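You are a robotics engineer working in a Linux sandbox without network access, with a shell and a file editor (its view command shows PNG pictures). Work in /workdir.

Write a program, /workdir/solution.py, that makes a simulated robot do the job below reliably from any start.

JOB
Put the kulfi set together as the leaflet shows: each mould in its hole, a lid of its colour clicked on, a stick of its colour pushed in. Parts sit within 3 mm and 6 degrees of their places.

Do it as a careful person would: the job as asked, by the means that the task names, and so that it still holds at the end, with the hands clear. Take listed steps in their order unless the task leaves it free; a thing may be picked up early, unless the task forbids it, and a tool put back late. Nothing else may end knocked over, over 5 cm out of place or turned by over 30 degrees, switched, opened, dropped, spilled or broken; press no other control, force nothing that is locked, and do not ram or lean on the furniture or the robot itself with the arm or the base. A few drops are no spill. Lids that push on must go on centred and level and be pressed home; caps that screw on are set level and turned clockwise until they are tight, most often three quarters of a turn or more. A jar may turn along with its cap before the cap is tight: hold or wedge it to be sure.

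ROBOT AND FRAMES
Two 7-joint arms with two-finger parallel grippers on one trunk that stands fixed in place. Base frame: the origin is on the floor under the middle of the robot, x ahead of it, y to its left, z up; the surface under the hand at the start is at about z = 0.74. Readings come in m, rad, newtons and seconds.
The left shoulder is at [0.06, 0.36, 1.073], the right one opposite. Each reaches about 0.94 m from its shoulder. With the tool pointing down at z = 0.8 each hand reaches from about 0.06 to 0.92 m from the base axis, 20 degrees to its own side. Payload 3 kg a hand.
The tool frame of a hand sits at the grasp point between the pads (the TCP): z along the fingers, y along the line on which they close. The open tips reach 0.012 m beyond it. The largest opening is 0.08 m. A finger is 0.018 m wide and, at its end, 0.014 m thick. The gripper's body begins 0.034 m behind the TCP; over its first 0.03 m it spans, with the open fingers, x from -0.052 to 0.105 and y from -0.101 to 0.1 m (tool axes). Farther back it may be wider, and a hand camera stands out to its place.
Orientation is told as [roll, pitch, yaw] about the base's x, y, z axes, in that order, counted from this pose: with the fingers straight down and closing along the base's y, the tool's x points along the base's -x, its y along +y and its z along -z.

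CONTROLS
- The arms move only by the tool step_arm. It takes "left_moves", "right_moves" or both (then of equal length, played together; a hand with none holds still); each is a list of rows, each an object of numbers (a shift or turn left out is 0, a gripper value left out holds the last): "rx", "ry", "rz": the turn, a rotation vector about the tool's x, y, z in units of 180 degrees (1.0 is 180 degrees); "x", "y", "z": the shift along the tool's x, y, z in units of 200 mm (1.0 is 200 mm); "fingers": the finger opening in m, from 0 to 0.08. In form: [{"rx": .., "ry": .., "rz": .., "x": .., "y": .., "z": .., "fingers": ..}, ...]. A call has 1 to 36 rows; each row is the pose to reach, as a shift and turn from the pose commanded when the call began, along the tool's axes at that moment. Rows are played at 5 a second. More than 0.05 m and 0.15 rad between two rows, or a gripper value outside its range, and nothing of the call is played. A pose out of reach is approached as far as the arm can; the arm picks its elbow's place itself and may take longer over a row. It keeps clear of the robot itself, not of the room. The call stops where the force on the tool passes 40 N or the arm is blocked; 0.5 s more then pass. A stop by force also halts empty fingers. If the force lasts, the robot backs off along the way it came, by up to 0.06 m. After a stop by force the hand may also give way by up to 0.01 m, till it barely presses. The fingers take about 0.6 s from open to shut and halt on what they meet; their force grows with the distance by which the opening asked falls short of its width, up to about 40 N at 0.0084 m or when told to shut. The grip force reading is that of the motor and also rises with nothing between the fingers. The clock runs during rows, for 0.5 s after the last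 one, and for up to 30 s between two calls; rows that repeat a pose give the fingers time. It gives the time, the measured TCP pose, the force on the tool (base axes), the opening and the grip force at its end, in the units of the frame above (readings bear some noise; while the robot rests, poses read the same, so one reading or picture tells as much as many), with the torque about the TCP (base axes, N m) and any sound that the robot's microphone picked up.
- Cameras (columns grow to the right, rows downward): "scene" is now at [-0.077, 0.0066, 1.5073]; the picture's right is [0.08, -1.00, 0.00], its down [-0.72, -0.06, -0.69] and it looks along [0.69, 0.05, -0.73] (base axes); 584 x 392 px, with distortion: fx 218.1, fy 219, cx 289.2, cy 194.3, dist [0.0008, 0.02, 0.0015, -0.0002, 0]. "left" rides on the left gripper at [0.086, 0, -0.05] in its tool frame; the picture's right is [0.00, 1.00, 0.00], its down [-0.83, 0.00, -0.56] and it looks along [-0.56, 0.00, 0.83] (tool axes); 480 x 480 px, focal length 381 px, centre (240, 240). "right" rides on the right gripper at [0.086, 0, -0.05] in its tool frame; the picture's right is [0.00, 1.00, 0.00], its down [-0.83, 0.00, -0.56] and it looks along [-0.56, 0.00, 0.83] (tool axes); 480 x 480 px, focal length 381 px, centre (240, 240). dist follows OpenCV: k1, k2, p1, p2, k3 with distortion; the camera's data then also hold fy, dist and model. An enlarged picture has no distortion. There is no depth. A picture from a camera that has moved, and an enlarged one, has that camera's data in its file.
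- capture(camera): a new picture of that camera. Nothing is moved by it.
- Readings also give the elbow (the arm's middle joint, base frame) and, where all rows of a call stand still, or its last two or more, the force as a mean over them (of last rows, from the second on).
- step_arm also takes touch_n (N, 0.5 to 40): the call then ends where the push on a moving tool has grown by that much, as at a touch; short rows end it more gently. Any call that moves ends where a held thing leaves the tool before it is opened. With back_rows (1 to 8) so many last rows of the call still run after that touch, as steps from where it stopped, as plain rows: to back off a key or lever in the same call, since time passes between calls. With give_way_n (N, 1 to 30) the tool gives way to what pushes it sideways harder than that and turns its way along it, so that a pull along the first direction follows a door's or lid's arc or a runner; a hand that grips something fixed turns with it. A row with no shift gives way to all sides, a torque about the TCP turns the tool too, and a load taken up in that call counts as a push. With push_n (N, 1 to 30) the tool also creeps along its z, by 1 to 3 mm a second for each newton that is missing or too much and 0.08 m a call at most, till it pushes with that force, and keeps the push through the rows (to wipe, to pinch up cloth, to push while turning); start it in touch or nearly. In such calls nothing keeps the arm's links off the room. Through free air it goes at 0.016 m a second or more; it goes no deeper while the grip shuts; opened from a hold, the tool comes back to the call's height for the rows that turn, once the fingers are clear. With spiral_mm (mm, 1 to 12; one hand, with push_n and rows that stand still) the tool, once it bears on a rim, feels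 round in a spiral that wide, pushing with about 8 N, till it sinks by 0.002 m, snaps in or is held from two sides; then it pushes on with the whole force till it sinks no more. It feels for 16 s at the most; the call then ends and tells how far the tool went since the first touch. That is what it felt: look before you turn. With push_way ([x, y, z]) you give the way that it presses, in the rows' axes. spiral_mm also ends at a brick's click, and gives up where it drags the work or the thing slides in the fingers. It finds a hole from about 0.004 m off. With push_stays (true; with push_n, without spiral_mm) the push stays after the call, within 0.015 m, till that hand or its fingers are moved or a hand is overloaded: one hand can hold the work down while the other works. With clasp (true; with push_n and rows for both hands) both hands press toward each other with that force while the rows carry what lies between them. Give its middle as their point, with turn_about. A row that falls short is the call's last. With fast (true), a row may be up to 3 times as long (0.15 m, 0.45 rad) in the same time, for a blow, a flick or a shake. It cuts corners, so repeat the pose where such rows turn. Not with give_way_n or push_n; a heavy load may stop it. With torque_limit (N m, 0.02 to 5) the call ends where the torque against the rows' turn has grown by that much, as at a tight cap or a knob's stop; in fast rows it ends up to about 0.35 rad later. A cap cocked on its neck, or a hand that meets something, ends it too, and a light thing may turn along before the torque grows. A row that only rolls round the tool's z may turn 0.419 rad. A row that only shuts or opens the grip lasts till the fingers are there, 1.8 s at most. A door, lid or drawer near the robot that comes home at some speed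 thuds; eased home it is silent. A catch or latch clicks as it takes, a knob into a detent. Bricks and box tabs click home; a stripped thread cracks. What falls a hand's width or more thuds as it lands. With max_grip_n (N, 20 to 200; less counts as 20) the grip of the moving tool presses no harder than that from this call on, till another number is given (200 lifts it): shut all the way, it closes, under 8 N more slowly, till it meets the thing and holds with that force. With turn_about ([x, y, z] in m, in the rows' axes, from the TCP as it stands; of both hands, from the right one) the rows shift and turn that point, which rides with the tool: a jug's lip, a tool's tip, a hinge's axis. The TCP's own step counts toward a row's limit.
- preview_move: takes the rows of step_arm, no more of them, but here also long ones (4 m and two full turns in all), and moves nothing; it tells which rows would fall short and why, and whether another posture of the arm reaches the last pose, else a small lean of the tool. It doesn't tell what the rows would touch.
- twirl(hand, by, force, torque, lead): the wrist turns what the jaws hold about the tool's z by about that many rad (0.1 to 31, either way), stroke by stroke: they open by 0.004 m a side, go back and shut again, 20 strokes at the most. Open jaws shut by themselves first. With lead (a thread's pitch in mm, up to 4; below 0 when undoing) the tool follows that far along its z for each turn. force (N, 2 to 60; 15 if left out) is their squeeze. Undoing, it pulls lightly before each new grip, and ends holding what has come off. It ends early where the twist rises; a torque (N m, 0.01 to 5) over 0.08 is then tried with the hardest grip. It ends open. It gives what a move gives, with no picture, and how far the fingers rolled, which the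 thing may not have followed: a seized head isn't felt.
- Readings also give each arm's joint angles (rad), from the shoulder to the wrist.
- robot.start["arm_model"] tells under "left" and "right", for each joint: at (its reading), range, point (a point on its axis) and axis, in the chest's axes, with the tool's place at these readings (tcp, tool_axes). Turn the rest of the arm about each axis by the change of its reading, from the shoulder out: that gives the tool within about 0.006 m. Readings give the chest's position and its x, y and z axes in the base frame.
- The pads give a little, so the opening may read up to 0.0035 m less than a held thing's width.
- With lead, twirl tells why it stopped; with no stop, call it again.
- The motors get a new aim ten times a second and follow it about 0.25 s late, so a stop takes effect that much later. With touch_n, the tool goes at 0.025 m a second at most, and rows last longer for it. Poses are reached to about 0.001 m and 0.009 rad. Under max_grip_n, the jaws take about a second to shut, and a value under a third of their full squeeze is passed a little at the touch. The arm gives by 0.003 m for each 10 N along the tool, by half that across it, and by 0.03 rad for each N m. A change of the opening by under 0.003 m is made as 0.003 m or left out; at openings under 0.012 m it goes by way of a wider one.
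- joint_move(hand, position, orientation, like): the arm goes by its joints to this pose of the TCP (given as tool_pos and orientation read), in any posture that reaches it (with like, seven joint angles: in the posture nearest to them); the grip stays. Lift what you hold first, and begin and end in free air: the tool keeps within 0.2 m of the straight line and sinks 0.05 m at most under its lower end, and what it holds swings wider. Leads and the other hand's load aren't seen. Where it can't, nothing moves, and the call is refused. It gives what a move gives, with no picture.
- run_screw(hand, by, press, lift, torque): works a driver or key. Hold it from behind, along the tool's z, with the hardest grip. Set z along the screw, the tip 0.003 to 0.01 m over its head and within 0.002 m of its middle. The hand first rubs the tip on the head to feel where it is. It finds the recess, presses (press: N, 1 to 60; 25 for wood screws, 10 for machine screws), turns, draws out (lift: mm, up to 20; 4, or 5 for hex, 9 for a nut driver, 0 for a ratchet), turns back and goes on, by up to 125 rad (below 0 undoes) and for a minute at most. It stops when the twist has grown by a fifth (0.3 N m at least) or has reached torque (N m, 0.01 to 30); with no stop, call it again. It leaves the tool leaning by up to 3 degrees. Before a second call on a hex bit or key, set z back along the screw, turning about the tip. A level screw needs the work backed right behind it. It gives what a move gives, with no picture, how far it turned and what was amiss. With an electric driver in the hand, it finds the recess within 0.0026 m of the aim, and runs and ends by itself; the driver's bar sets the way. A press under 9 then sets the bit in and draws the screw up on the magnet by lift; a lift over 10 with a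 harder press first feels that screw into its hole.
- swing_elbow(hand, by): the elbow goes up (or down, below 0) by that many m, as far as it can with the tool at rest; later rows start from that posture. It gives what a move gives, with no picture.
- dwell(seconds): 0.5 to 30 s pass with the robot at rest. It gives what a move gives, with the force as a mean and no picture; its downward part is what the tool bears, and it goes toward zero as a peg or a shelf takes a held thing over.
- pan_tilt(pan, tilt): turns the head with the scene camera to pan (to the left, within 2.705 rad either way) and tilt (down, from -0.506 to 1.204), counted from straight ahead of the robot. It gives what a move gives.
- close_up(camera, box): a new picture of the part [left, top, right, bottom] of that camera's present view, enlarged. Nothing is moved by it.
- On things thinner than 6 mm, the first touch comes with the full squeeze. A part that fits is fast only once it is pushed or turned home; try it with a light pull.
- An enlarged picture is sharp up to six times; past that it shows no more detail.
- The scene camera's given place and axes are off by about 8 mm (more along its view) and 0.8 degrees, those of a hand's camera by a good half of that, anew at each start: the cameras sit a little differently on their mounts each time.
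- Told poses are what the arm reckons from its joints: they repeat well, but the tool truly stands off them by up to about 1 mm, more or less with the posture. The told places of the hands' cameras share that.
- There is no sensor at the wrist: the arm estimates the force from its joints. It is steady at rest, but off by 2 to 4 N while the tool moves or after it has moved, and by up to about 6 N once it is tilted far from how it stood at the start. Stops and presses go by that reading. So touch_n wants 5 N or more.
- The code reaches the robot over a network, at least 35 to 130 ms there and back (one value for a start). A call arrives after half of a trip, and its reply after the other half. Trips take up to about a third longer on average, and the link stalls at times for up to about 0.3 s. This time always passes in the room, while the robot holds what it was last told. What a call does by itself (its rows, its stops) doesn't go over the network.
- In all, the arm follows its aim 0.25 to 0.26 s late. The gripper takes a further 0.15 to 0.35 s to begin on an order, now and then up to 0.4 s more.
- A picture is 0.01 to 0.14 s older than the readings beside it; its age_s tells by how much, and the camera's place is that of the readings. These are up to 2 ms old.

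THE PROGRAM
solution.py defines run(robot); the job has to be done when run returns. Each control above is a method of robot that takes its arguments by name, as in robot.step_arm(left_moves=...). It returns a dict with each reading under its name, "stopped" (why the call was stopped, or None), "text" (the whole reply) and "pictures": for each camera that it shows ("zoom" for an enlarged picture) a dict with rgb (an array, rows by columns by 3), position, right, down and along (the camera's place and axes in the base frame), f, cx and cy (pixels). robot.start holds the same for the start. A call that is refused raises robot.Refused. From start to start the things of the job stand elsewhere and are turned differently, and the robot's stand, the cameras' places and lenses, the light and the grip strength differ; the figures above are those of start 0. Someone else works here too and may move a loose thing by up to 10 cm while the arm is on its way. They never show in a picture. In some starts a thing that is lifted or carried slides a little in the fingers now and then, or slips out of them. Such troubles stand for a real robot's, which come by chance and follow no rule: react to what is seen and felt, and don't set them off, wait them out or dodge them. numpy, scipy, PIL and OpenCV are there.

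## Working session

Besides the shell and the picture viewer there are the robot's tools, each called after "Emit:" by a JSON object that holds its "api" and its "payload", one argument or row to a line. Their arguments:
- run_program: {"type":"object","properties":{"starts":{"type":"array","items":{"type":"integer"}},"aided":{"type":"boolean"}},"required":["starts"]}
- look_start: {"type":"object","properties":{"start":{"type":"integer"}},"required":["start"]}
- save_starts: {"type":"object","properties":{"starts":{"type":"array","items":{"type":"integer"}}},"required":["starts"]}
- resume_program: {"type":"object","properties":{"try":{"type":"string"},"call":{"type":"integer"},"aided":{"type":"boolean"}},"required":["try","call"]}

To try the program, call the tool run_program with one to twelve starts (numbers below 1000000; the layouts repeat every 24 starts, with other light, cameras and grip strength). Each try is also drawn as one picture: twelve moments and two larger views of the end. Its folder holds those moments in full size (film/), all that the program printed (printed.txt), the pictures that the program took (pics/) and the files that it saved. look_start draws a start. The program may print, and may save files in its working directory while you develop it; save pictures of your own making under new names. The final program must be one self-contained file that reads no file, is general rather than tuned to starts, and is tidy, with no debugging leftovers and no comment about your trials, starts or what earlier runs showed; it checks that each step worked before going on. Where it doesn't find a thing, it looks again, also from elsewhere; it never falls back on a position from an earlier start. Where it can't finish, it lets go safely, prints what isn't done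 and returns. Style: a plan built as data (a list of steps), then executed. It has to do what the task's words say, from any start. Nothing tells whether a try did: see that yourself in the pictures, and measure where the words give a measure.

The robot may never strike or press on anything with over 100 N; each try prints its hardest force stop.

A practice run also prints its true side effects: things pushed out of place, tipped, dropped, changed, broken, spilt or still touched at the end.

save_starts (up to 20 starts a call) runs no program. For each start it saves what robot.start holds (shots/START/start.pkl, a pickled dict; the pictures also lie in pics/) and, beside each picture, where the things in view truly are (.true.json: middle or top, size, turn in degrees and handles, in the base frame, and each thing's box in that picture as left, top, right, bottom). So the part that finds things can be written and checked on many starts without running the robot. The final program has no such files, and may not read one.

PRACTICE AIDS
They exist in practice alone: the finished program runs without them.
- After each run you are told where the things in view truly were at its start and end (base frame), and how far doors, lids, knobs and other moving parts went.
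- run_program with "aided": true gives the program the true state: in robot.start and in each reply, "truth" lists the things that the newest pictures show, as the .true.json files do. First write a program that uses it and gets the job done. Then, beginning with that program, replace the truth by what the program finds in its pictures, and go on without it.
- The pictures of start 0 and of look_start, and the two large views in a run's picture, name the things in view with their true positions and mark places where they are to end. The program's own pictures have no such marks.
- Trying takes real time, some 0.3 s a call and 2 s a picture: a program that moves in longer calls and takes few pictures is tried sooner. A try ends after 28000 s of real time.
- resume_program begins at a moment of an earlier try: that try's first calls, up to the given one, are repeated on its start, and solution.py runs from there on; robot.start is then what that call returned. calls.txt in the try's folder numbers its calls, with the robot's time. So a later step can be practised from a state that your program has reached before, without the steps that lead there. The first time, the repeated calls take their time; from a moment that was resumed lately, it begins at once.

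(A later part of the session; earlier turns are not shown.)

```bash
cd /workdir; cat src/a_head.py; cat src/c_arms.py
```

```text
"""Puts the kulfi set together as its leaflet shows.

The hand cameras survey the table, are calibrated on what they see, and read the
leaflet.  The stand is drawn to where both hands reach it well.  Then every mould,
lid and stick is looked at, picked, measured in the fingers, lined up with its seat,
pressed home and checked.  The steps are the list that make_plan() builds.
"""
import itertools
from dataclasses import dataclass, field, replace

import cv2
import numpy as np
from scipy.spatial.transform import Rotation

# ---------------------------------------------------------------- the things (m)

TABLE = 0.74
UP = np.array([0.0, 0.0, 1.0])

# Hue (degrees) and least saturation, with the table taken as grey.
PAINTS = {"red": (3, 0.50), "yellow": (47, 0.58), "green": (123, 0.36), "blue": (219, 0.42),
          "purple": (272, 0.34), "pink": (337, 0.25), "wood": (27, 0.36)}
COLOURS = [name for name in PAINTS if name != "wood"]
LABEL = {name: i + 1 for i, name in enumerate(PAINTS)}
GREY, UNSEEN = 0, 255

# Each part is a stack of convex pieces, each piece a list of circles (radius, height).
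SHAPES = {
    "mould": [[(0.0132, 0.0), (0.01375, 0.0006), (0.0216, 0.0793), (0.0212, 0.080)]],
    "lid": [[(0.0246, 0.0), (0.02493, 0.0003), (0.02493, 0.0106), (0.0241, 0.0114)],
            [(0.00785, 0.0114), (0.00785, 0.0178), (0.0076, 0.018)]],
    "stick": [[(0.0016, 0.0), (0.00287, 0.004), (0.00287, 0.058)],
              [(0.00637, 0.058), (0.00637, 0.089), (0.0055, 0.0912), (0.0034, 0.092)]],
}
HEIGHT = {"mould": 0.080, "lid": 0.018, "stick": 0.092, "stand": 0.050, "rack": 0.040}
RADIUS = {"mould": 0.021, "lid": 0.025, "stick": 0.0065}
LOOSE_FOOT = {"mould": 0.0, "lid": 0.0, "stick": 0.005}        # over the table; sticks in the rack
SEATED_FOOT = {"mould": 0.008, "lid": 0.080, "stick": 0.040}   # over the table, when home
ENTRY = {"mould": 0.042, "lid": 0.008, "stick": 0.058}         # from meeting its seat to home
MOUTH_RADIUS, HOLLOW_RADIUS = 0.0196, 0.0215                   # of a mould, of a lid
FALLEN = 0.1                                                   # a part that leans more (rad) is not upright

RACK_HALF = np.array([0.140, 0.028])
STAND_HALF = np.array([0.108, 0.070])
BOXES = {"rack": RACK_HALF, "stand": STAND_HALF}
HOLE_RADIUS = 0.0187
HOLES = np.array([[i * 0.070, j * 0.035] for j in (1, -1) for i in (-1, 0, 1)])

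# The leaflet leans back on a prop.  Its extent counts from the middle of its last panel.
LEAFLET_PITCH, LEAFLET_PANEL_Z, LEAFLET_LEAN = 0.0344, 0.043, np.radians(30)
LEAFLET_ACROSS, LEAFLET_UP = (-0.355, 0.085), (-0.05, 0.28)

WORK_AREA = (0.30, 1.06, -0.66, 0.80)   # x from, x to, y from, y to


def turn(vector):
    return Rotation.from_rotvec(vector).as_matrix()


def unit(vector):
    return vector / np.linalg.norm(vector, axis=-1, keepdims=True)


def heading(angle):
    return np.array([np.cos(angle), np.sin(angle), 0.0])


def wrap(angle):
    return (angle + np.pi) % (2 * np.pi) - np.pi


def bearing(vector):
    return np.arctan2(vector[..., 1], vector[..., 0])


def length(vector):
    return np.linalg.norm(vector, axis=-1)


def angle_between(a, b):
    return float(np.arctan2(length(np.cross(a, b)), a @ b))


def swing(a, b):
    """The least turn that takes the direction a to b."""
    return turn(unit(np.cross(a, b) + [1e-12, 0, 0]) * angle_between(a, b))


class Trouble(Exception):
    """A step did not go as it should; it may be tried again."""


class Moved(Trouble):
    """Something is not where it was; the table has to be looked over."""


@dataclass
class Thing:
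    """A part or the stand: the middle of its foot, and its axes (z is its own up)."""
    kind: str
    colour: str
    foot: np.ndarray
    axes: np.ndarray = field(default_factory=lambda: np.eye(3))
    support: float = 0.0   # share of its outline that the pictures bear out
    sunk: float = 0.0      # how much of it is hidden in a hole
    girth: float = 1.0     # the share of its width that a grip leaves it

    @property
    def key(self):
        return self.kind, self.colour

    @property
    def name(self):
        return f"{self.colour} {self.kind}"

    @property
    def axis(self):
        return self.axes[:, 2]

    @property
    def lean(self):
        return angle_between(self.axis, UP)

    @property
    def level(self):
        """Whether it stands, on either end."""
        return np.sin(self.lean) < FALLEN

    @property
    def yaw(self):
        return float(bearing(self.axes[:, 0]))

    @property
    def middle(self):
        return self.at(HEIGHT[self.kind] / 2)

    def posed(self, middle, axis):
        return replace(self, foot=middle - axis * HEIGHT[self.kind] / 2, axes=swing(UP, axis))

    def at(self, height):
        return self.foot + self.axis * height

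    def to_base(self, points):
        return self.foot + points * [self.girth, self.girth, 1] @ self.axes.T


@dataclass
class Pose:
    """A place and axes of a hand's tool."""
    at: np.ndarray
    axes: np.ndarray

    def shifted(self, by):
        return Pose(self.at + by, self.axes)

    def at_height(self, z):
        return self.shifted(UP * (z - self.at[2]))

    def to_base(self, thing):
        return replace(thing, foot=self.at + self.axes @ thing.foot, axes=self.axes @ thing.axes)

    def to_tool(self, thing):
        return replace(thing, foot=(thing.foot - self.at) @ self.axes, axes=self.axes.T @ thing.axes)

    def turn_to(self, other):
        return Rotation.from_matrix(self.axes.T @ other.axes).as_rotvec()


def circle(radius, z, count=60):
    angles = np.linspace(0, 2 * np.pi, count, endpoint=False)
    return np.c_[radius * np.cos(angles), radius * np.sin(angles), np.full(count, z)]


def lattice(*spans):
    """Points that fill a box."""
    axes = [np.linspace(a, b, int(np.ceil((b - a) / 0.011)) + 1) for a, b in spans]
    return np.stack(np.meshgrid(*axes, indexing="ij"), -1).reshape(-1, 3)


def pieces(thing):
    """The thing's convex pieces as clouds of points in the base frame."""
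    if thing.kind == "leaflet":
        return [thing.to_base(lattice(LEAFLET_ACROSS, LEAFLET_UP, (0, 0)))]
    if thing.kind in BOXES:
        corners = itertools.product((-1, 1), (-1, 1), (0, 1))
        return [thing.to_base(np.array(list(corners)) * [*BOXES[thing.kind], HEIGHT[thing.kind]])]
    return [thing.to_base(np.vstack([circle(*c) for c in piece])) for piece in SHAPES[thing.kind]]


def heights(thing):
    """Those of its lowest and its highest point."""
    z = np.vstack(pieces(thing))[:, 2]
    return z.min(), z.max()


def set_on_table(thing):
    return replace(thing, foot=thing.foot + UP * (TABLE - heights(thing)[0]))


def blocks_of(thing):
    """The room that a thing takes, as rounded blocks: x, y, yaw, half length, half width, radius, top."""
    if thing.kind == "leaflet":
        back = np.cross(UP, thing.axes[:, 0])
        rungs = np.linspace(*LEAFLET_UP, 17)
        return [[*(thing.to_base(np.array([np.mean(LEAFLET_ACROSS), low, 0])) + 0.05 * back)[:2], thing.yaw,
                 np.ptp(LEAFLET_ACROSS) / 2, 0.05, 0, thing.foot[2] + high * thing.axes[2, 1]]
                for low, high in zip(rungs, rungs[1:])]
    top = heights(thing)[1]
    if thing.kind in BOXES:
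        return [[*thing.foot[:2], thing.yaw, *BOXES[thing.kind], 0, top]]
    half = HEIGHT[thing.kind] / 2 * np.sin(thing.lean)
    return [[*thing.middle[:2], bearing(thing.axis), half, 0, RADIUS[thing.kind], top]]


def floor_over(things):
    """A height at which a hand passes over all but the leaflet."""
    tops = [heights(thing)[1] for thing in things if thing.kind != "leaflet"]
    return max(tops, default=TABLE + 0.1) + 0.02


def clearance(points, things, enough=0.03):
    """How far each point is from the things, which are taken as solid down to the table."""
    flat = points.reshape(-1, 3)
    least = np.full(len(flat), enough)
    for x, y, yaw, half_x, half_y, radius, top in (block for thing in things for block in blocks_of(thing)):
        span = half_x + half_y + radius + enough
        near = np.flatnonzero((flat[:, 2] < top + enough) & (np.abs(flat[:, 0] - x) < span)
                              & (np.abs(flat[:, 1] - y) < span))
        local = np.abs((flat[near, :2] - [x, y]) @ turn(UP * yaw)[:2, :2]) - [half_x, half_y]
        aside = (length(local.clip(0)) - radius).clip(0)
        least[near] = np.minimum(least[near], np.hypot(aside, (flat[near, 2] - top).clip(0)))
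    return least.reshape(points.shape[:-1])


# ---------------------------------------------------------------- the arms

DOWN = np.diag([-1.0, 1.0, -1.0])   # the tool's axes with the fingers straight down
WRIST_BACK, WRIST_ASIDE, ARM_LENGTH = 0.207, 0.088, 0.719
WRIST_RADIUS = 0.070                # of its housing, with some to spare
ROLL_RANGE = 2.865                  # of the wrist, either way from its middle
TOUCH = 7.0                         # N
MOST_CALLS = 12                     # that one move may take


def tool_axes(yaw, tilt=0.0, roll=0.0):
    """The fingers point down, tilted toward the heading `yaw`; the camera trails behind them."""
    angles = np.stack(np.broadcast_arrays(yaw, -np.asarray(tilt), roll), -1)
    turns = Rotation.from_euler("ZYX", angles.reshape(-1, 3)).as_matrix()
    return turns.reshape(*angles.shape, 3) @ DOWN


def finger_cloud(opening):
    boxes = [lattice((-0.0095, 0.0095), (0.0, 0.0145), (-0.007, 0.012)),
             lattice((-0.0105, 0.0105), (0.018, 0.018), (-0.016, -0.016)),
             lattice((-0.0105, 0.0105), (0.016, 0.026), (-0.034, -0.026))]
    finger = np.vstack(boxes) + [0, opening / 2, 0]
    return np.vstack([finger, finger * [1, -1, 1]])


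BODY_CLOUD = np.vstack([
    lattice((-0.021, 0.021), (-0.102, 0.102), (-0.034, -0.034)),
    *[lattice((x, x), (-0.102, 0.102), (z, z)) for x in (-0.032, 0.032) for z in (-0.06, -0.09)],
    lattice((-0.052, -0.030), (-0.018, 0.018), (-0.044, -0.044)),
    lattice((-0.052, -0.052), (-0.018, 0.018), (-0.086, -0.055)),
    lattice((0.032, 0.096), (-0.016, 0.016), (-0.047, -0.047)),
    lattice((0.108, 0.108), (-0.016, 0.016), (-0.088, -0.058)),
    circle(0.048, -0.11, 20), circle(0.06, -0.16, 20), circle(0.06, -0.22, 20)])


def subdivided(poses, step):
    """The straight lines through the poses in short steps, without the first pose."""
    line = []
    for start, end in zip(poses, poses[1:]):
        twist = start.turn_to(end)
        count = int(max(length(end.at - start.at) / step, length(twist) / 0.14)) + 1
        line += [Pose(start.at + (end.at - start.at) * share, start.axes @ turn(twist * share))
                 for share in np.arange(1, count + 1) / count]
    return line


class Hand:
    def __init__(self, robot, side):
        self.robot, self.side = robot, side
        self.sign = 1 if side == "left" else -1
        self.shoulder = np.array([0.06, 0.36 * self.sign, 1.073])
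        self.mount = np.zeros(6)
        self.load = None   # the part that it holds, in the tool's axes
        self.width = 0.0   # of the load, between the fingers
        self.heard = ""
        self.setbacks = []   # the poses at which a step went wrong
        self.bias = Pose(np.zeros(3), np.eye(3))   # from the pose that is read to that of the last picture
        self._read(robot.start)

    def _read(self, reply):
        axes = Rotation.from_euler("xyz", reply[f"{self.side}_orientation"]).as_matrix() @ DOWN
        self.reading = Pose(np.array(reply[f"{self.side}_tool_pos"], float), axes)
        self.pose = Pose(self.reading.at + self.bias.at, self.bias.axes @ axes)
        self.gap = reply[f"{self.side}_finger_gap"]
        self.joints = reply[f"{self.side}_joint angles"]

    def _play(self, rows, **options):
        return self._note(self.robot.step_arm(**{f"{self.side}_moves": rows}, **options))

    def _note(self, reply):
        self._read(reply)
        self.heard += str(reply.get("heard") or "")
        if self.load and self.gap < self.width - 0.007:
            name, self.load = self.load.name, None
            raise Moved(f"the {name} slipped out of the fingers")
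        return reply["stopped"]

    @property
    def held(self):
        return self.pose.to_base(self.load)

    def look(self, scene):
        picture = self.robot.capture(camera=self.side)["pictures"][self.side]
        view = View(picture, self.mount, self.gap, scene, self.load)
        self.pose = view.tool
        self.bias = Pose(self.pose.at - self.reading.at, self.pose.axes @ self.reading.axes.T)
        return view

    def measure_load(self, view):
        """Measures how the part sits in the fingers, also after it has slid or turned there.

        How far a slim part is from the camera shows poorly, so at first it may only slide along its axis.
        """
        held, across = self.held, self.pose.axes[:, 1]
        frame = np.array([np.cross(across, held.axis), across, held.axis]).T
        pivot = (self.pose.at - held.foot) @ held.axis
        for ahead in (0.005,) if held.kind == "lid" else (0.0, 0.005):
            slack = [ahead, 0.002, 0.005, 0.03, 0.2, 0]
            guesses = []
            for slide, angle in itertools.product((0, 0.005, 0.010), np.linspace(-0.4, 0.4, 5)):
                axes = turn(across * angle) @ held.axes
                guesses.append(replace(held, foot=held.at(pivot) - slide * UP - pivot * axes[:, 2], axes=axes))
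            stayed = fit([held], [view], slack, (0.002, 0.0015, 0.001, 0.001), frame, pivot)[0]
            moved = fit(guesses, [view], slack, (0.008, 0.006, 0.003, 0.0015, 0.001), frame, pivot)
            best = max([stayed] + moved, key=lambda guess: snugness(guess, [view]) + 0.03 * (guess is stayed))
            if best.support > SURE:
                self.load, view.held = self.pose.to_tool(best), best
                return
        raise Trouble(f"the {held.name} does not show in the fingers")

    def spare_reach(self, at, axes):
        along = axes[..., 2]
        wrist = at - WRIST_BACK * along - self.shoulder
        ahead = np.sum(wrist * along, -1)
        return ARM_LENGTH - np.hypot(ahead, length(wrist - ahead[..., None] * along) - WRIST_ASIDE)

    def wrist(self, at, axes):
        """Points along the wrist's hinge, whose housing stands out toward the other arm."""
        along = axes[..., 2]
        knuckle = at - WRIST_BACK * along
        hinge = unit(np.cross(along, unit((self.shoulder - knuckle) * [1, 1, 0]) + 0.5 * UP))
        middle = knuckle + WRIST_ASIDE * np.cross(hinge, along)
        return np.stack([middle - self.sign * inward * hinge for inward in (-0.01, 0.035, 0.08)], -2)

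    def room(self, at, axes, things):
        """How far the gripper's body and the wrist are from the things and from the table."""
        body = at[..., None, :] + BODY_CLOUD @ np.swapaxes(axes, -1, -2)
        least = [np.minimum(clearance(points, things, radius + 0.03), points[..., 2] - TABLE).min(-1) - radius
                 for points, radius in ((body, 0.002), (self.wrist(at, axes), WRIST_RADIUS))]
        return np.minimum(*least)

    def in_reach(self, pose):
        """The pose, drawn toward the shoulder as far as the arm needs."""
        while self.spare_reach(pose.at, pose.axes) < 0.012:
            pose = pose.shifted(0.005 * unit(self.shoulder - pose.at) * [1, 1, 0])
        return pose

    @property
    def winding(self):
        """How far the upper arm has turned about itself."""
        return abs(self.joints[2])

    def unwind(self):
        """Brings the elbow back over the line from the shoulder to the hand, which points down in free air."""
        swung = -self.sign * bearing(self.pose.at - self.shoulder)
        self._note(self.robot.joint_move(hand=self.side, position=self.pose.at.tolist(), orientation=[0, 0, 0],
                                         like=[swung, -0.2, 0, 2.3, 0, 1.0, swung]))

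    def easy_yaw(self, at):
        """The yaw in the middle of the wrist's range."""
        return bearing(at - self.shoulder) - self.sign * np.pi / 4

    def fingers(self, opening, force=200):
        self._play([{"fingers": opening}], max_grip_n=force)

    def follow(self, poses, step=0.045, fingers=None, **options):
        """Moves in straight lines through the poses; tells why it stopped, or None."""
        self.heard = ""
        for _ in range(MOST_CALLS):
            line = subdivided([self.pose] + poses, step)
            count = next((k for k, pose in enumerate(line[:36]) if length(self.pose.turn_to(pose)) > 2.8), 36)
            rows, poses = [], line[count:]
            for pose in line[:count]:
                values = np.r_[(pose.at - self.pose.at) @ self.pose.axes / 0.2, self.pose.turn_to(pose) / np.pi]
                rows.append(dict(zip(("x", "y", "z", "rx", "ry", "rz"), values.tolist())))
                if fingers is not None:
                    rows[-1]["fingers"] = fingers
            stopped = self._play(rows, **options)
            if stopped or not poses:
                return stopped
        return "does not follow"

    def go(self, poses, **options):
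        """Follows the poses and makes sure that the last is reached."""
        goal = poses[-1]
        for _ in range(3):
            stopped = self.follow(poses, **options)
            if stopped:
                raise Moved(f"the {self.side} hand {stopped}")
            if length(goal.at - self.pose.at) < 0.004 and length(self.pose.turn_to(goal)) < 0.015:
                return
            poses = [goal]
        if length(goal.at - self.pose.at) > 0.008:
            raise Trouble(f"the {self.side} hand fell short of its goal")

    def lower(self, goal):
        """Feels its way down to the goal, and stays just clear of what it meets there."""
        if length((goal.at - self.pose.at)[:2]) > 0.006:
            self.go([goal.at_height(self.pose.at[2])])
        if self.follow([goal], touch_n=TOUCH):
            if self.pose.at[2] - goal.at[2] > 0.003:
                raise Moved(f"the {self.side} hand met something on its way down")
            self.follow([self.pose.shifted(0.001 * UP)])

    def over(self, pose, floor):
        """The pose, raised till the hand and its load are above the floor."""
        cloud = np.vstack([finger_cloud(0.08), BODY_CLOUD, *(pieces(self.load) if self.load else [])])
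        wrist = self.wrist(pose.at, pose.axes)[:, 2] - WRIST_RADIUS
        return pose.shifted(UP * max(0, floor - min(pose.at[2] + (cloud @ pose.axes[2]).min(), wrist.min())))

    def travel(self, goal, things, fingers=None):
        """Rises above the things, goes across and comes down at the goal."""
        floor = floor_over(things)
        ends, turning = [], []
        for pose in (self.pose, goal):
            yaw, pitch, roll = Rotation.from_matrix(pose.axes @ DOWN).as_euler("ZYX")
            at, easy = self.over(pose, floor).at, self.easy_yaw(pose.at)
            out = (at - self.shoulder) * [1, 1, 0]
            ends.append(np.r_[at, easy + wrap(yaw - easy), -pitch, roll])
            turning.append(np.r_[at - unit(out) * max(0, length(out) - 0.73), ends[-1][3], 0, 0])
        for marks in (ends, [ends[0], *turning, ends[1]]):   # straight, or by where it turns freely
            line = []
            for start, end in zip(marks, marks[1:]):
                count = int(max(length(end[:3] - start[:3]) / 0.04, length(end[3:] - start[3:]) / 0.13)) + 1
                line += [self.over(Pose(mark[:3], tool_axes(*mark[3:])), floor)
                         for mark in np.linspace(start, end, count + 1)[bool(line):]]
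            at, axes = np.array([pose.at for pose in line]), np.array([pose.axes for pose in line])
            ease = np.minimum(self.spare_reach(at, axes), self.room(at, axes, things))
            if ease.min() > min(0.02, ease[0], ease[-1]) - 0.002:
                break
        self.go([line[0]] + line + [line[-1], goal], fingers=fingers)

    def placing(self, goal, axes):
        """The pose, turned little from `axes`, that brings the load to the goal."""
        axes = swing(axes @ self.load.axis, goal.axis) @ axes
        return Pose(goal.foot - axes @ self.load.foot, axes)
```

```bash
cd /workdir; cat src/d_planner.py; cat src/f_run.py
```

```text
# ---------------------------------------------------------------- planning grasps

WIDE, NARROW = 0.007, 0.004                  # margins between an open finger and the part
STAND_OPENING = 0.055                        # puts a finger in each of two holes
TILTS = np.radians(np.arange(-60, 61, 2.5))
YAWS = np.radians(np.arange(0, 360, 10))


def awkwardness(hand, at, yaws, tilts, opening, things):
    """A cost for each pose of the hand: infinite out of reach or in collision, near 0 at ease."""
    axes = tool_axes(yaws, tilts)
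    at = np.broadcast_to(at, axes.shape[:-1])
    reach = hand.spare_reach(at, axes)
    roll = np.abs(wrap(yaws - hand.easy_yaw(at)))
    possible = (reach > 0.003) & (roll < ROLL_RANGE - 0.3)
    room = np.zeros(reach.shape)
    if possible.any():
        tips = at[possible, None] + finger_cloud(opening) @ np.swapaxes(axes[possible], 1, 2)
        room[possible] = np.minimum(hand.room(at[possible], axes[possible], things), clearance(tips, things).min(1))
    cost = (2 * (1 - room / 0.014).clip(0) ** 2 + 2 * (1 - reach / 0.035).clip(0) ** 2
            + 2 * tilts ** 2 + 0.02 * roll ** 2)
    for pose in hand.setbacks:
        unlike = np.sum((axes - pose.axes) ** 2, (-2, -1))
        cost = cost + 0.5 * np.exp(-unlike / 0.3) * (length(at - pose.at) < 0.16)
    return np.where(possible & (room > 0.002), cost, np.inf)


@dataclass
class Grasp:
    hand: Hand
    cost: float
    pose: Pose
    width: float
    load: Thing
    margin: float = WIDE


@dataclass
class Transfer:
    """A grasp, and the tool's axes when it has brought the part to the goal."""
    grasp: Grasp
    cost: float
    goal: Thing
    axes: np.ndarray


def grips(part):
    """Where fingers take a part: (point, width, how far beyond the TCP, what the tips stay above, cost)."""
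    ground = heights(part)[0]
    tops = TABLE + np.array([0, HEIGHT["rack"] + 0.001, HEIGHT["stand"] + 0.001])
    ground = next((top for top in tops if abs(top - ground) < 0.005), ground)
    if part.kind == "stick":
        places = [(0.076, 0.0)] if part.level else [(0.076, 0.0), (0.084, 0.5), (0.067, 0.5)]
        return [(part.at(height), 0.013, 0.0, ground, cost) for height, cost in places]
    if part.kind == "mould":
        return [(part.at(0.072), 0.042, 0.0, ground, 0.0) if part.lean < 2.3 else
                (part.at(0.018), 0.031, 0.0, ground, 0.0)]
    if part.lean > FALLEN:
        return [(part.at(0.0055), 0.050, 0.007, ground, 0.0)]
    return [(part.at(0.0085), 0.050, 0.0, ground, 0.0), (part.at(0.015), 0.016, 0.0, ground + 0.010, 1.2)]


def grasps(hand, part, things):
    """For every tilt of the hand, its easiest grasps of the part."""
    tilts = TILTS[::2] if part.lean < FALLEN else TILTS
    if part.level:
        choices = [YAWS]
    else:   # the fingers close across the part's axis
        choices = bearing(part.axis) + np.array([[0], [np.pi]])
    found = []
    for (point, width, depth, ground, extra), yaws in itertools.product(grips(part), choices):
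        axes = tool_axes(yaws, tilts[:, None])
        at = point - depth * axes[..., 2]
        lowest = ground + 0.0018 + 0.012 * np.cos(tilts) + 0.009 * np.abs(np.sin(tilts))
        at[..., 2] = np.maximum(at[..., 2], lowest[:, None])
        for margin, risk in ((WIDE, 0.0), (NARROW, 1.5)):
            costs = awkwardness(hand, at, yaws, tilts[:, None], width + 2 * margin, things) + extra + risk
            for row, column in enumerate(costs.argmin(1)):
                if np.isfinite(costs[row, column]):
                    pose = Pose(at[row, column], axes[row, column])
                    found.append(Grasp(hand, costs[row, column], pose, width, pose.to_tool(part), margin))
            if costs.min() < 1.5:
                break
    return found


def best_transfer(options, goal, things):
    """The easiest way to the goal, of which the place and the lean count, with one of the grasps."""
    best = None
    for grasp in sorted(options, key=lambda option: option.cost):
        if best and best.cost < grasp.cost:
            break
        upright = np.arctan2(-grasp.load.axis[0], -grasp.load.axis[2])
        tilt = upright - np.sign(upright) * goal.lean
        if abs(tilt) <= TILTS.max() + 0.1:
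            axes = tool_axes(YAWS, tilt)
            at = goal.middle - axes @ grasp.load.middle
            costs = grasp.cost + awkwardness(grasp.hand, at, YAWS, tilt, grasp.width + 2 * NARROW, things)
            k = costs.argmin()
            if costs[k] < (best.cost if best else np.inf):
                axis = heading(YAWS[k]) * np.sign(upright) * np.sin(goal.lean) + UP * np.cos(goal.lean)
                best = Transfer(grasp, costs[k], goal.posed(goal.middle, axis), axes[k])
    return best


def cheapest(options):
    return min(filter(None, options), key=lambda option: option.cost, default=None)


def stand_rim(foot, yaw):
    """Points round the foot of the stand, for any number of its places."""
    edge = lattice((-STAND_HALF[0], STAND_HALF[0]), (-STAND_HALF[1], STAND_HALF[1]), (0, 0))
    edge = edge[np.isclose(np.abs(edge[:, :2]), STAND_HALF).any(1)][::2]
    return foot[..., None, :] + edge @ np.swapaxes(tool_axes(yaw) @ DOWN, -1, -2)


def stand_way(stand, shift, twist):
    """The stand's places on its way: the feet and the yaws."""
    shares = np.linspace(0, 1, 9)
    return stand.foot + shares[:, None] * shift, stand.yaw + shares * twist


def plan_stand(stand, hands, fixtures, parts):
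    """Where both hands reach all holes with ease: the shift, the twist and the parts in the way."""
    steps = np.arange(-12, 13) * 0.015
    moves = np.array([(x, y, 0, twist) for x in steps[steps < 0.05] for y in steps
                      for twist in np.radians(np.arange(-90, 91, 10))])
    holes = np.c_[HOLES, np.zeros(len(HOLES))] @ np.swapaxes(tool_axes(stand.yaw + moves[:, 3]) @ DOWN, 1, 2)
    holes += (stand.foot + moves[:, :3])[:, None]
    costs = 3 * length(moves[:, :3]) + 0.15 * np.abs(moves[:, 3]) + 0.3 * (length(moves) > 1e-6)
    for hand in hands:
        costs += np.mean(((length((holes - hand.shoulder)[..., :2]) - 0.77).clip(0) / 0.035) ** 2, axis=1)
    rims = stand_rim(stand.foot + moves[:, :3], stand.yaw + moves[:, 3])
    front = min(thing.foot[0] for thing in fixtures + parts) - 0.02
    costs[(clearance(rims, fixtures).min(1) < 0.014) | (rims[..., 0].min(1) < front)] += 1e3
    still = length(moves).argmin()
    best = costs[still] % 1e3, np.zeros(3), 0.0, []
    for k in np.argsort(costs)[:1500]:
        if costs[k] >= best[0]:
            break
        feet, yaws = stand_way(stand, moves[k, :3], moves[k, 3])
        rims = stand_rim(feet, yaws)
        room = clearance(rims, fixtures).min(1)
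        if room[1:].min() < min(0.012, room[0]):
            continue
        swept = [replace(stand, foot=foot, axes=turn(UP * yaw)) for foot, yaw in zip(feet[1:], yaws[1:])]
        room = clearance(np.array([part.middle for part in parts]) * [1, 1, 0], swept, 0.1)
        blocking = [part for part, free in zip(parts, room) if free < RADIUS[part.kind] + 0.012]
        if costs[k] + 0.5 * len(blocking) < best[0]:
            best = costs[k] + 0.5 * len(blocking), moves[k, :3], moves[k, 3], blocking
    return best[1:]


def plan_stand_grasp(stand, shift, twist, hands, things):
    """A hand and its poses that carry the stand along its way by a web between two holes."""
    feet, yaws = stand_way(stand, shift, twist)
    options = []
    for hand, (a, b), sense, tilt in itertools.product(hands, itertools.combinations(HOLES, 2), (1, -1),
                                                       np.radians([0, 10, 20, -10, -20])):
        if length(a - b) < 0.08:
            web = np.r_[(a + b) / 2, HEIGHT["stand"]]
            at = feet + tool_axes(yaws) @ DOWN @ web
            tool_yaws = yaws + bearing(a - b) + sense * np.pi / 2
            rolls = wrap(tool_yaws - hand.easy_yaw(at))
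            if np.abs(np.diff(rolls)).max() < 1:
                cost = awkwardness(hand, at, tool_yaws, np.array(tilt), STAND_OPENING, things).max() + 8 * length(web[:2])
                options.append((cost, hand, [Pose(*pose) for pose in zip(at, tool_axes(tool_yaws, tilt))]))
    cost, hand, poses = min(options, key=lambda option: option[0])
    if not np.isfinite(cost):
        raise Trouble("no hand can take the stand")
    return hand, poses


# ---------------------------------------------------------------- the plan

ATTEMPTS = 10   # at each step


@dataclass
class Step:
    text: str
    action: callable
    part: tuple = ()   # the kind and colour of the part that it fits
    done: bool = False
    failures: int = 0

    def is_done(self, job):
        return self.part in job.home if self.part else self.done


def make_plan(colours):
    """The leaflet's steps: moulds, lids, sticks; of each the far row, then the near one, from the right."""
    order = colours[2::-1] + colours[:2:-1]
    return [Step("draw the stand into reach", Job.draw_stand_near),
            Step("clear the room round the stand", Job.clear_stand),
            *[Step(f"fit the {colour} {kind}", Job.assemble, (kind, colour)) for kind in KINDS for colour in order],
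            Step("check the finished set", Job.check_set)]


def next_step(job, remaining):
    """The first open step.  A part that gives trouble waits for the others of its kind, unless it is held."""
    first, hand = remaining[0], job.holder()
    alike = [step for step in remaining if step is first or (first.part and step.part[:1] == first.part[:1])]
    return min((step for step in alike if step.failures < ATTEMPTS), default=None,
               key=lambda step: -1 if hand and hand.load.key == step.part else step.failures // 3)


def carry_out(job, plan):
    """Does the steps, and does again what has come undone; gives those that stay open."""
    look_again = False
    while True:
        remaining = [step for step in plan if not step.is_done(job)]
        step = remaining and next_step(job, remaining)
        if not step:
            return remaining
        try:
            if look_again:
                job.find_all(job.survey())
                look_again = False
            else:
                step.action(job, *step.part)
                step.done = True
        except (Trouble, job.robot.Refused) as trouble:
            print(f"{step.text}: {trouble}")
            step.failures += 1
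            job.busy.setbacks.append(job.busy.pose)
            look_again = job.spots.size > 0 and (isinstance(trouble, Moved) or step.failures > 1)


def run(robot):
    job = Job(robot)
    remaining = carry_out(job, [Step("find the set and read the leaflet", Job.learn_table)])
    remaining = remaining or carry_out(job, make_plan(job.colours))
    remaining += carry_out(job, [Step("let go and take the hands away", Job.withdraw)])
    print("Not done: " + "; ".join(step.text for step in remaining) if remaining else "The kulfi set is put together.")
```

```bash
cd /workdir; cat src/e_job.py
```

```text
# ---------------------------------------------------------------- looking at the table

# Views of the whole table, for the left hand: the camera's x and y, the yaw and the tilt (degrees).
SURVEY = [(0.46, 0.00, 0, -14), (0.62, 0.06, 0, -2), (0.62, 0.15, 10, -14), (0.62, 0.34, 0, -14),
          (0.50, 0.50, -10, -14), (0.44, 0.26, 0, -14)]
# Views round a point: yaw and tilt (degrees), how far to miss it (ahead, left), the tool's height.
ROUND_VIEWS = [(-70, 0, -0.03, 0, 0.15), (-30, -20, 0, 0.04, 0.16), (0, 12, -0.05, -0.03, 0.15),
               (35, -20, 0.02, -0.03, 0.19), (70, 0, 0, 0.03, 0.14), (0, 0, -0.06, 0, 0.21)]
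IN_SEAT = [0.0007, 0.0007, 0.004, 0.02, 0.02, 0]
KINDS = list(SHAPES)


class Bench:
    """What is known of the table, and the ways to find it out."""

    def __init__(self, robot):
        self.robot = robot
        self.hands = [Hand(robot, "left"), Hand(robot, "right")]
        self.stand = self.rack = self.leaflet = None
        self.colours = []               # of the holes, in the order of HOLES
        self.parts = {}                 # those in sight that no hand holds, by kind and colour
        self.home = set()
        self.spots = np.zeros((0, 3))   # places on the table where a part may be put down
        self.busy = self.hands[0]       # the hand that was last sent somewhere
        self.surveys = 0
        self.surveyed = False           # nothing has been touched since the last survey

    def things(self, but=None):
        things = [self.stand, self.rack, self.leaflet, *self.parts.values()]
        return [thing for thing in things if thing and thing.key != but]

    def loose(self, *kinds):
        return [part for key, part in self.parts.items() if key not in self.home and part.kind in kinds]

    def round_seat(self, key):
        """The things that a hand has to keep clear of when it fits the part."""
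        return [thing for thing in self.things(but=key) if thing.colour != key[1] or thing.key not in self.home]

    def holder(self):
        return next((hand for hand in self.hands if hand.load), None)

    def seat(self, key):
        kind, colour = key
        foot = self.stand.to_base(np.r_[HOLES[self.colours.index(colour)], SEATED_FOOT[kind]])
        return Thing(kind, colour, foot, sunk=0.0 if kind == "lid" else ENTRY[kind])

    def stands_in_seat(self, key):
        """Whether the part has entered its seat, so that it only wants pressing."""
        if key not in self.parts or key in self.home or self.parts[key].lean > FALLEN:
            return False
        off = self.parts[key].foot - self.seat(key).foot
        return length(off[:2]) < 0.005 and off[2] < ENTRY[key[0]] / 2

    def count_home(self, key):
        self.home.add(key)
        self.parts[key] = self.seat(key)

    def set_stand(self, stand):
        self.stand = replace(stand, foot=np.r_[stand.foot[:2], TABLE], axes=turn(UP * stand.yaw))
        self.parts.update({key: self.seat(key) for key in self.home})

    def face_stand(self):
        """The empty stand is alike both ways round: the leaflet's top row is to go to its far side."""
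        if not self.home and self.stand.axes[0, 1] < 0:
            self.set_stand(replace(self.stand, axes=turn(UP * np.pi) @ self.stand.axes))

    def park(self, hand):
        """Takes a hand out of the way; with a load it stays over the table."""
        rest = np.array([0.36, 0.55 * hand.sign, 1.12])
        if hand.load:
            rest = self.spots[length(self.spots - [0.6, 0.48 * hand.sign, TABLE]).argmin()] + 0.26 * UP
        if length(hand.pose.at - rest) > 0.02:
            hand.travel(Pose(rest, DOWN), self.things())
            if hand.winding > 0.4:
                hand.unwind()

    def travel(self, hand, goal, fingers=None):
        self.park(self.hands[hand is self.hands[0]])
        if hand.winding > 1.4:
            self.park(hand)
        self.busy = hand
        hand.travel(goal, self.things(), fingers)

    def look(self, hand):
        return hand.look(self.things())

    def survey(self):
        """Pictures of the whole table, each time from somewhat else."""
        ahead, lift = [(0.0, 0), (0.04, 6), (-0.04, -8)][self.surveys % 3]
        self.surveys += 1
        views = []
        for hand in sorted(self.hands, key=lambda hand: -hand.pose.at[0]):
            for x, y, yaw, tilt in SURVEY:
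                axes = tool_axes(np.radians(yaw) * hand.sign, np.radians(tilt + lift))
                camera = np.array([x + ahead, 0.02 + y * hand.sign, 1.21])
                self.travel(hand, hand.in_reach(Pose(camera - axes @ CAMERA_AT, axes)), None if hand.load else 0.08)
                views.append(hand.look([]))
        return views

    def look_round(self, point, hand=None):
        """Close pictures of a point from several sides."""
        hand = hand or min(self.hands, key=lambda hand: length(point - hand.shoulder) + 0.15 * bool(hand.load))
        views = []
        for yaw, tilt, ahead, left, height in ROUND_VIEWS:
            yaw = np.clip(np.radians(yaw), *(hand.easy_yaw(point) + np.radians([-120, 120])))
            axes = tool_axes(yaw, np.radians(tilt))
            sight, camera = axes @ CAMERA_AXES[:, 2], axes @ CAMERA_AT
            at = point + turn(UP * yaw) @ [ahead, left, 0] - camera
            at += sight * (TABLE + height - at[2]) / sight[2]
            for back in (0.0, 0.04, 0.08, 0.14):
                pose = hand.over(Pose(at - back * unit(at - hand.shoulder), axes), floor_over(self.things()))
                if min(hand.spare_reach(pose.at, axes), hand.room(pose.at, axes, self.things())) > 0.013:
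                    self.travel(hand, pose, None if hand.load else 0.08)
                    views.append(hand.look([]))
                    break
        return views

    def learn_table(self):
        """Calibrates the hand cameras on what they see, reads the leaflet and finds the set."""
        far = self.survey()
        stand = find_stand(far)
        maps = paint_maps(far, [stand])
        parts = [find_upright(key, far, maps) for key in itertools.product(KINDS[:2], COLOURS)]
        parts = [part for part in parts if part]
        if not parts:
            raise Trouble("no parts are in sight")
        close = []
        for hand in self.hands[::-1]:
            nearest = min(parts, key=lambda part: length(part.foot - [0.62, 0.27 * hand.sign, TABLE]))
            close.append(self.look_round(nearest.middle, hand))
        views = far + close[0] + close[1]
        things = fit([stand] + parts, views, resting, (0.012, 0.008, 0.005, 0.003, 0.0015, 0.001), mounts=True)
        for own in close:
            supports = [thing.support for thing in fit(things, own, resting, (0.003, 0.0015, 0.001, 0.001), mounts=True)]
            if sum(share > 0.7 for share in supports) < 2:
                raise Trouble("the cameras could not be calibrated")

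        readings = [reading for reading in map(read_leaflet, views) if reading]
        if not readings or any(colours != readings[0][0] for colours, _ in readings):
            raise Trouble("the leaflet could not be read")
        self.colours, self.leaflet = readings[0]
        self.set_stand(things[0])
        self.parts = {}
        self.find_all(far)
        self.spots = find_spots(far, self.things())

    def find_all(self, views):
        """Makes sure of everything that is known, and looks for the rest."""
        self.rack = find_rack(views)
        self.find_stand_again(views)
        for view in views:
            view.scene = [self.stand, self.rack]
        for part in fit(self.loose(*KINDS), views, resting) if self.loose(*KINDS) else []:
            self.parts[part.key] = part
            if part.support < SURE:
                del self.parts[part.key]
        if self.home:
            self.inspect_stand()
        maps = paint_maps(views, self.things())
        for key in self.missing():
            part = find_upright(key, views, maps)
            if part and part.support > (SURE if key[0] == "stick" else 0.65):
                self.parts[key] = part
        for key in self.missing():
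            self.search(key, views)
        self.surveyed = True

    def missing(self):
        held = [hand.load.key for hand in self.hands if hand.load]
        return [key for key in itertools.product(KINDS, COLOURS) if key not in self.parts and key not in held]

    def find_stand_again(self, views):
        """Of its old place and the likeliest new one, either way round, the one that it and its parts bear out."""
        found = find_stand(views)
        options = []
        for stand in (self.stand, found, replace(found, axes=turn(UP * np.pi) @ found.axes)):
            self.set_stand(stand)
            for view in views:
                view.scene = [self.stand] + [self.seat(key) for key in self.home]
            self.set_stand(fit([self.stand], views, resting, (0.003, 0.0015, 0.001))[0])
            seated = [support(self.seat(key), views, 0.003) for key in self.home]
            options.append((self.stand.support + sum(seated), self.stand))
        evidence, stand = max(options, key=lambda option: option[0])
        self.set_stand(stand)
        self.face_stand()
        if evidence < SURE:
            raise Moved("the stand was not found")

    def inspect_stand(self):
        """Looks at each stack from its top down: which parts are home, and which stand loosely in their seats."""
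        views = self.look_round(self.stand.at(0.09))
        self.find_stand_again(views)
        for key in itertools.product(KINDS[::-1], COLOURS):
            hidden = key[0] == "mould" and ("lid", key[1]) in self.home
            if hidden or key not in self.home.union(self.missing()):
                continue
            for view in views:
                view.scene = [self.stand] + [self.seat(other) for other in self.home]
            seat = self.seat(key)
            guesses = [replace(seat, foot=seat.foot + UP * rise) for rise in (0.0, 0.005, 0.010)]
            part = max(fit(guesses, views, IN_SEAT, (0.003, 0.0015, 0.001)), key=lambda guess: snugness(guess, views))
            if part.support < SURE or part.foot[2] - seat.foot[2] > 0.004:
                self.home.discard(key)
                self.parts.pop(key, None)
            if part.support > 0.7 and key not in self.home:
                self.parts[key] = part

    def search(self, key, views):
        """Looks closely at each unexplained spot of the part's colour."""
        for point in find_paint(key[1], views, paint_maps(views, self.things())):
            close = self.look_round(point)
            part = find_fallen(key, point, close, paint_maps(close, self.things()))
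            if part and part.support > 0.6:
                self.parts[key] = part
                return

    def sight(self, hand, thing, needed=True):
        """The thing as a new picture shows it.  Unless it is needed, it may be hidden."""
        view = self.look(hand)
        if not needed and view.shows(np.vstack(pieces(thing)), thing.key).mean() < 0.4:
            return thing
        seen = fit_either_way_up(thing, view)
        if seen.support < SURE:
            raise Moved(f"the {thing.name} is not where it was")
        if seen.axis @ thing.axis < 0:
            self.parts[seen.key] = set_on_table(seen)
            raise Trouble(f"the {thing.name} lies the other way up")
        view.scene = self.things(but=thing.key) + [seen]
        if needed and not self.surveyed and stray_paint(view, seen.middle):
            raise Moved(f"something has come near the {thing.name}")
        return seen

    def measure_seat(self, key, view):
        """Where the part has to go: a mould by the stand, the others by the part that takes them."""
        seat = self.seat(key)
        below = self.stand if key[0] == "mould" else self.seat((KINDS[KINDS.index(key[0]) - 1], key[1]))
        seen = fit([below], [view], close_by)[0]
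        if seen.support < SURE:
            raise Moved(f"the {below.name} is not where it was")
        if not self.surveyed and stray_paint(view, seat.middle):
            raise Moved(f"something has come near the seat of the {seat.name}")
        if key[0] == "mould":
            self.set_stand(seen)
        return replace(seat, foot=seen.to_base((seat.foot - below.foot) @ below.axes))


# ---------------------------------------------------------------- handling

GRIP_FORCE = {"mould": 28, "lid": 200, "stick": 200}           # N; 200 is the full squeeze
GIRTH = {"mould": 0.96, "lid": 1.0, "stick": 1.0}              # the thin moulds give in that grip
PRESS_FORCE = {"mould": 10, "lid": 26, "stick": 14}
LOOK_HEIGHT = {"mould": 0.107, "lid": 0.075, "stick": 0.107}   # of a held part over its seat
EASY = 1.0                                                     # the most that an easy grasp costs
# The leans at which a part may be left on the table; what lies upside down is first laid on its side.
RESTS = {"mould": np.radians([0, 92.5]), "lid": np.radians([0, 92.5]), "stick": [np.pi / 2]}
# Where a part is tried in turn: off its measured seat, along the hand's heading and across it.
TRIES = 0.001 * np.array([(0, 0), (0, 0), (-1, 0), (1, 0), (0, 1), (0, -1), (-2, 0), (2, 0)])


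class Job(Bench):
    """The ways to take parts and to fit them."""

    def backed(self, hand, pose, height):
        """The pose drawn back along the fingers, to where the camera sees its place from above the things."""
        height = max(height, hand.over(pose, floor_over(self.things())).at[2] - pose.at[2])
        return hand.in_reach(pose.shifted(pose.axes[:, 2] * height / pose.axes[2, 2]))

    def rise(self, hand):
        hand.go([hand.over(hand.pose, floor_over(self.things()))], step=0.025)

    def pick(self, grasp):
        hand, pose, part = grasp.hand, grasp.pose, self.parts[grasp.load.key]
        opening = grasp.width + 2 * grasp.margin
        self.travel(hand, self.backed(hand, pose, 0.09), opening)
        for stage, height in enumerate((max(heights(part)[1] + 0.028, pose.at[2]), pose.at[2], None)):
            seen = self.sight(hand, part, needed=stage == 0)
            between = (pose.at - part.foot) @ part.axis
            pose = pose.shifted((seen.at(between) - part.at(between)) * [1, 1, 0])
            part = self.parts[part.key] = seen
            if height:
                hand.lower(pose.at_height(height))
        if length((pose.at - hand.pose.at)[:2]) > 0.001:
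            hand.lower(pose.at_height(hand.pose.at[2]))
        self.surveyed = False
        hand.fingers(0.0, GRIP_FORCE[part.kind])
        if not -0.005 < hand.gap - grasp.width < 0.002:
            hand.fingers(opening)
            raise Moved(f"the fingers did not close on the {part.name}")
        load = hand.pose.to_tool(replace(self.parts.pop(part.key), sunk=0.0, girth=GIRTH[part.kind]))
        load.foot[1] -= load.at(between)[1]
        hand.load, hand.width = load, grasp.width
        self.rise(hand)
        hand.measure_load(self.look(hand))

    def release(self, hand):
        part, hand.load = replace(hand.held, girth=1.0), None
        self.parts[part.key] = part
        hand.fingers(hand.width + 2 * NARROW)
        self.rise(hand)

    def put_down(self, transfer):
        """Sets the load down on the table."""
        hand, goal = transfer.grasp.hand, transfer.goal
        self.travel(hand, self.backed(hand, hand.placing(goal, transfer.axes), 0.09))
        view = self.look(hand)
        hand.measure_load(view)
        if not self.surveyed and stray_paint(view, goal.middle):
            raise Moved(f"something lies where the {goal.name} was to go")
        pose = hand.placing(goal, transfer.axes)
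        hand.lower(pose.shifted(0.008 * UP))
        hand.follow([pose.shifted(-0.006 * UP)], step=0.0012, touch_n=TOUCH)
        self.surveyed = False
        self.release(hand)
        self.parts[goal.key] = self.sight(hand, goal)

    def let_go(self, hand):
        """Leaves the load, however it is held, on the freest spot of the table."""
        room = clearance(self.spots, self.things(), 0.14) - 0.1 * length(self.spots - self.stand.foot)
        room -= length((self.spots - hand.shoulder)[:, :2]) > 0.75
        pose = Pose(self.spots[room.argmax()], DOWN)
        self.travel(hand, hand.over(pose, floor_over(self.things())))
        hand.follow([hand.over(pose, TABLE - 0.01)], step=0.01, touch_n=TOUCH)
        self.release(hand)

    def insert(self, transfer):
        """Lines the load up with its seat, lowers it in, presses it home and looks at it."""
        hand, key = transfer.grasp.hand, transfer.goal.key
        kind = key[0]
        yaw = turn(UP * bearing(transfer.axes[:, 1]))
        for ahead, across in TRIES:
            look = self.backed(hand, hand.placing(self.seat(key), transfer.axes), LOOK_HEIGHT[kind])
            if kind == "stick":   # so that it does not show against its own lid
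                look = hand.in_reach(look.shifted(0.035 * yaw[:, 0] * np.sign(yaw[:, 0] @ (hand.shoulder - look.at))))
            self.travel(hand, look)
            view = self.look(hand)
            hand.measure_load(view)
            seat = self.measure_seat(key, view)
            pose = hand.placing(seat, transfer.axes).shifted(yaw @ [across, ahead, 0])
            if angle_between(pose.axes[:, 2], transfer.axes[:, 2]) > 0.1:
                return   # it has turned in the fingers, so the way has to be planned anew
            hover = pose.shifted(UP * (ENTRY[kind] + 0.008))
            hand.go([pose.at_height(hand.pose.at[2])], step=0.02)
            if hand.follow([hover], touch_n=TOUCH):
                continue
            view = self.look(hand)
            if kind == "lid" and support(view.held, [view]) < SURE:
                continue   # it has slid on the way down
            if hand.follow([hover, hover, pose.shifted(-0.016 * UP)], step=0.01, touch_n=TOUCH):
                if hand.held.foot[2] - seat.foot[2] < ENTRY[kind] / 2:
                    break
        else:
            raise Trouble(f"the {seat.name} does not go in")
        self.surveyed = False
        clicked = self.press(hand, PRESS_FORCE[kind])
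        self.release(hand)
        if self.height_over_seat(hand, seat) < 0.0025 and (clicked or kind != "lid"):
            self.count_home(key)

    def height_over_seat(self, hand, part):
        """Looks at a part that has been pressed."""
        part = self.parts[part.key] = fit([part], [self.look(hand)], IN_SEAT)[0]
        if part.support < SURE:
            raise Moved(f"the {part.name} does not show in its seat")
        return part.foot[2] - self.seat(part.key).foot[2]

    @staticmethod
    def press(hand, force):
        """Presses straight down; tells whether a click has been heard."""
        heard = hand.heard
        hand.follow([hand.pose.shifted(-0.03 * UP)], step=0.0015, touch_n=force)
        return "snap" in heard + hand.heard

    def press_from_above(self, part):
        """Presses a part home with the shut fingertips."""
        things = self.things(but=part.key)
        tips = part.at(HEIGHT[part.kind])
        options = []
        for hand, tilt in itertools.product(self.hands, TILTS[::2]):
            axes = tool_axes(YAWS, tilt)
            at = tips - axes @ [0.009 * np.sign(round(tilt, 2)), 0, 0.012]
            costs = awkwardness(hand, at, YAWS, tilt, 0.0, things)
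            options.append(Grasp(hand, costs.min(), Pose(at[costs.argmin()], axes[costs.argmin()]), 0.0, part))
        best = cheapest(options)
        hand = best.hand
        self.travel(hand, self.backed(hand, best.pose, 0.06), 0.0)
        seen = self.sight(hand, part)
        hand.lower(best.pose.shifted(seen.foot - part.foot + 0.006 * UP))
        self.press(hand, PRESS_FORCE[part.kind] + 6)
        self.rise(hand)
        hand.fingers(0.08)
        if self.height_over_seat(hand, replace(seen, foot=np.r_[seen.foot[:2], self.seat(part.key).foot[2]])) < 0.004:
            self.count_home(part.key)

    # ------------------------------------------------------------ choosing the way

    def grasps(self, key, things):
        hand = self.holder()
        if hand:
            return [Grasp(hand, 0.0, hand.pose, hand.width, hand.load)]
        if key not in self.parts:
            raise Moved(f"the {key[1]} {key[0]} is not in sight")
        return [grasp for hand in self.hands for grasp in grasps(hand, self.parts[key], things)]

    def detour(self, key, future=()):
        """The easiest transfer to a free spot of the table from where the part can go on."""
        things = self.things(but=key)
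        options = self.grasps(key, things)
        if not options:
            return None
        later = things + list(future)
        room = clearance(self.spots, later, 0.14)
        spans = np.array([length((self.spots - hand.shoulder)[:, :2]) for hand in self.hands])
        found = []
        for lean in RESTS[key[0]]:
            for hand, span in zip(self.hands, spans):
                own = [grasp for grasp in options if grasp.hand is hand]
                merit = room - 0.3 * (spans.max(0) - 0.76).clip(0) - 0.3 * (span - 0.7).clip(0)
                merit[(span > 0.77) | (room < RADIUS[key[0]] + 0.025)] = -np.inf
                for _ in range(4 if own else 0):
                    spot = self.spots[merit.argmax()]
                    upright = Thing(*key, spot)
                    goal = set_on_table(upright.posed(spot, turn([0, lean, 0]) @ UP))
                    there = np.isfinite(merit.max()) and best_transfer(own, goal, things)
                    if there:
                        again = [grasp for other in self.hands for grasp in grasps(other, there.goal, later)]
                        onward = best_transfer(again, upright if lean > np.pi / 2 or future else self.seat(key),
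                                               self.round_seat(key))
                        found.append(onward and replace(there, cost=there.cost + onward.cost + 1))
                    merit[length(self.spots - spot) < 0.07] = -np.inf
            if any(found) or (key in self.parts and self.parts[key].lean < 1.8):
                break
        return cheapest(found)

    def move_aside(self, key, future=()):
        for _ in range(2):
            transfer = self.detour(key, future)
            if not transfer:
                raise Trouble(f"found no way to move the {key[1]} {key[0]} aside")
            if self.holder():
                return self.put_down(transfer)
            self.pick(transfer.grasp)

    def make_way(self, parts, gone, coming):
        """Moves aside those of the parts that are far harder to take once things have gone and come."""
        for part in parts:
            now = self.things(but=part.key)
            then = [thing for thing in now if thing.key not in gone]
            then += [thing for thing in coming if thing.key != part.key]
            easiest = [min((grasp.cost for grasp in self.grasps(part.key, things)), default=np.inf)
                       for things in (now, then)]
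            if easiest[1] > max(EASY, easiest[0] + 0.5) and self.detour(part.key, coming):
                self.move_aside(part.key, coming)

    def free_hands(self, but=None):
        hand = self.holder()
        if hand and hand.load.key != but:
            transfer = self.detour(hand.load.key)
            self.put_down(transfer) if transfer else self.let_go(hand)

    # ------------------------------------------------------------ the steps

    def draw_stand_near(self):
        """Brings the stand to where both hands reach its holes, if they do not already."""
        self.free_hands()
        fixtures = [self.rack, self.leaflet] + self.loose("stick")
        for _ in range(len(self.parts)):
            shift, twist, blocking = plan_stand(self.stand, self.hands, fixtures, self.loose("mould", "lid"))
            way = [replace(self.stand, foot=foot, axes=turn(UP * yaw))
                   for foot, yaw in zip(*stand_way(self.stand, shift, twist))][2::2]
            if not blocking:
                break
            self.move_aside(blocking[0].key, way)
        if length(shift) + abs(twist) < 1e-6:
            return
        self.make_way(self.loose("mould", "lid"), [], way)
        hand, poses = plan_stand_grasp(self.stand, shift, twist, self.hands, self.things(but=self.stand.key))
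        held = poses[0].to_tool(self.stand)
        self.travel(hand, self.backed(hand, poses[0], 0.10), STAND_OPENING)
        stand = self.stand
        for height in (0.03, 0.0):
            stand = self.sight(hand, stand)
            axes = stand.axes @ held.axes.T
            hand.lower(Pose(stand.foot - axes @ held.foot, axes).at_height(poses[0].at[2] + height))
        self.surveyed = False
        hand.fingers(0.0)
        if not 0.029 < hand.gap < 0.040:
            hand.fingers(STAND_OPENING)
            raise Moved("the fingers did not close on the stand")
        try:
            hand.go([pose.shifted(0.004 * UP) for pose in [hand.pose] + poses[1:]], step=0.015)
            hand.follow([hand.pose.shifted(-0.012 * UP)], step=0.0015, touch_n=TOUCH)
        finally:
            self.set_stand(hand.pose.to_base(held))
            hand.fingers(STAND_OPENING)
        hand.go([hand.pose.shifted(0.1 * UP)], step=0.025)
        self.set_stand(self.sight(hand, self.stand))
        self.face_stand()

    def clear_stand(self):
        """Moves away the parts that the filled stand would keep the hands from."""
        self.free_hands()
        moulds, lids = ([self.seat((kind, colour)) for colour in self.colours] for kind in KINDS[:2])
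        self.make_way(self.loose("lid"), [mould.key for mould in moulds], moulds + lids)
        self.make_way(self.loose("mould"), [], moulds)

    def assemble(self, kind, colour):
        key = kind, colour
        self.free_hands(but=key)
        if self.holder():
            self.holder().measure_load(self.look(self.holder()))
        for _ in range(12):
            if self.stands_in_seat(key):
                self.press_from_above(self.parts[key])
            if key in self.home:
                return
            direct = best_transfer(self.grasps(key, self.things(but=key)), self.seat(key), self.round_seat(key))
            transfer = direct if direct and direct.cost < 2.0 else cheapest([direct, self.detour(key)])
            if not transfer:
                break
            if not self.holder():
                self.pick(transfer.grasp)
            elif transfer is direct:
                self.insert(transfer)
            else:
                self.put_down(transfer)
        raise Trouble(f"found no way to bring the {colour} {kind} to its seat")

    def check_set(self):
        """Looks the finished set over from all round."""
        count = len(self.home)
        self.inspect_stand()
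        if len(self.home) < count:
            raise Moved("a part is no longer in its seat")

    def withdraw(self):
        self.free_hands()
        for hand in self.hands:
            self.park(hand)
```

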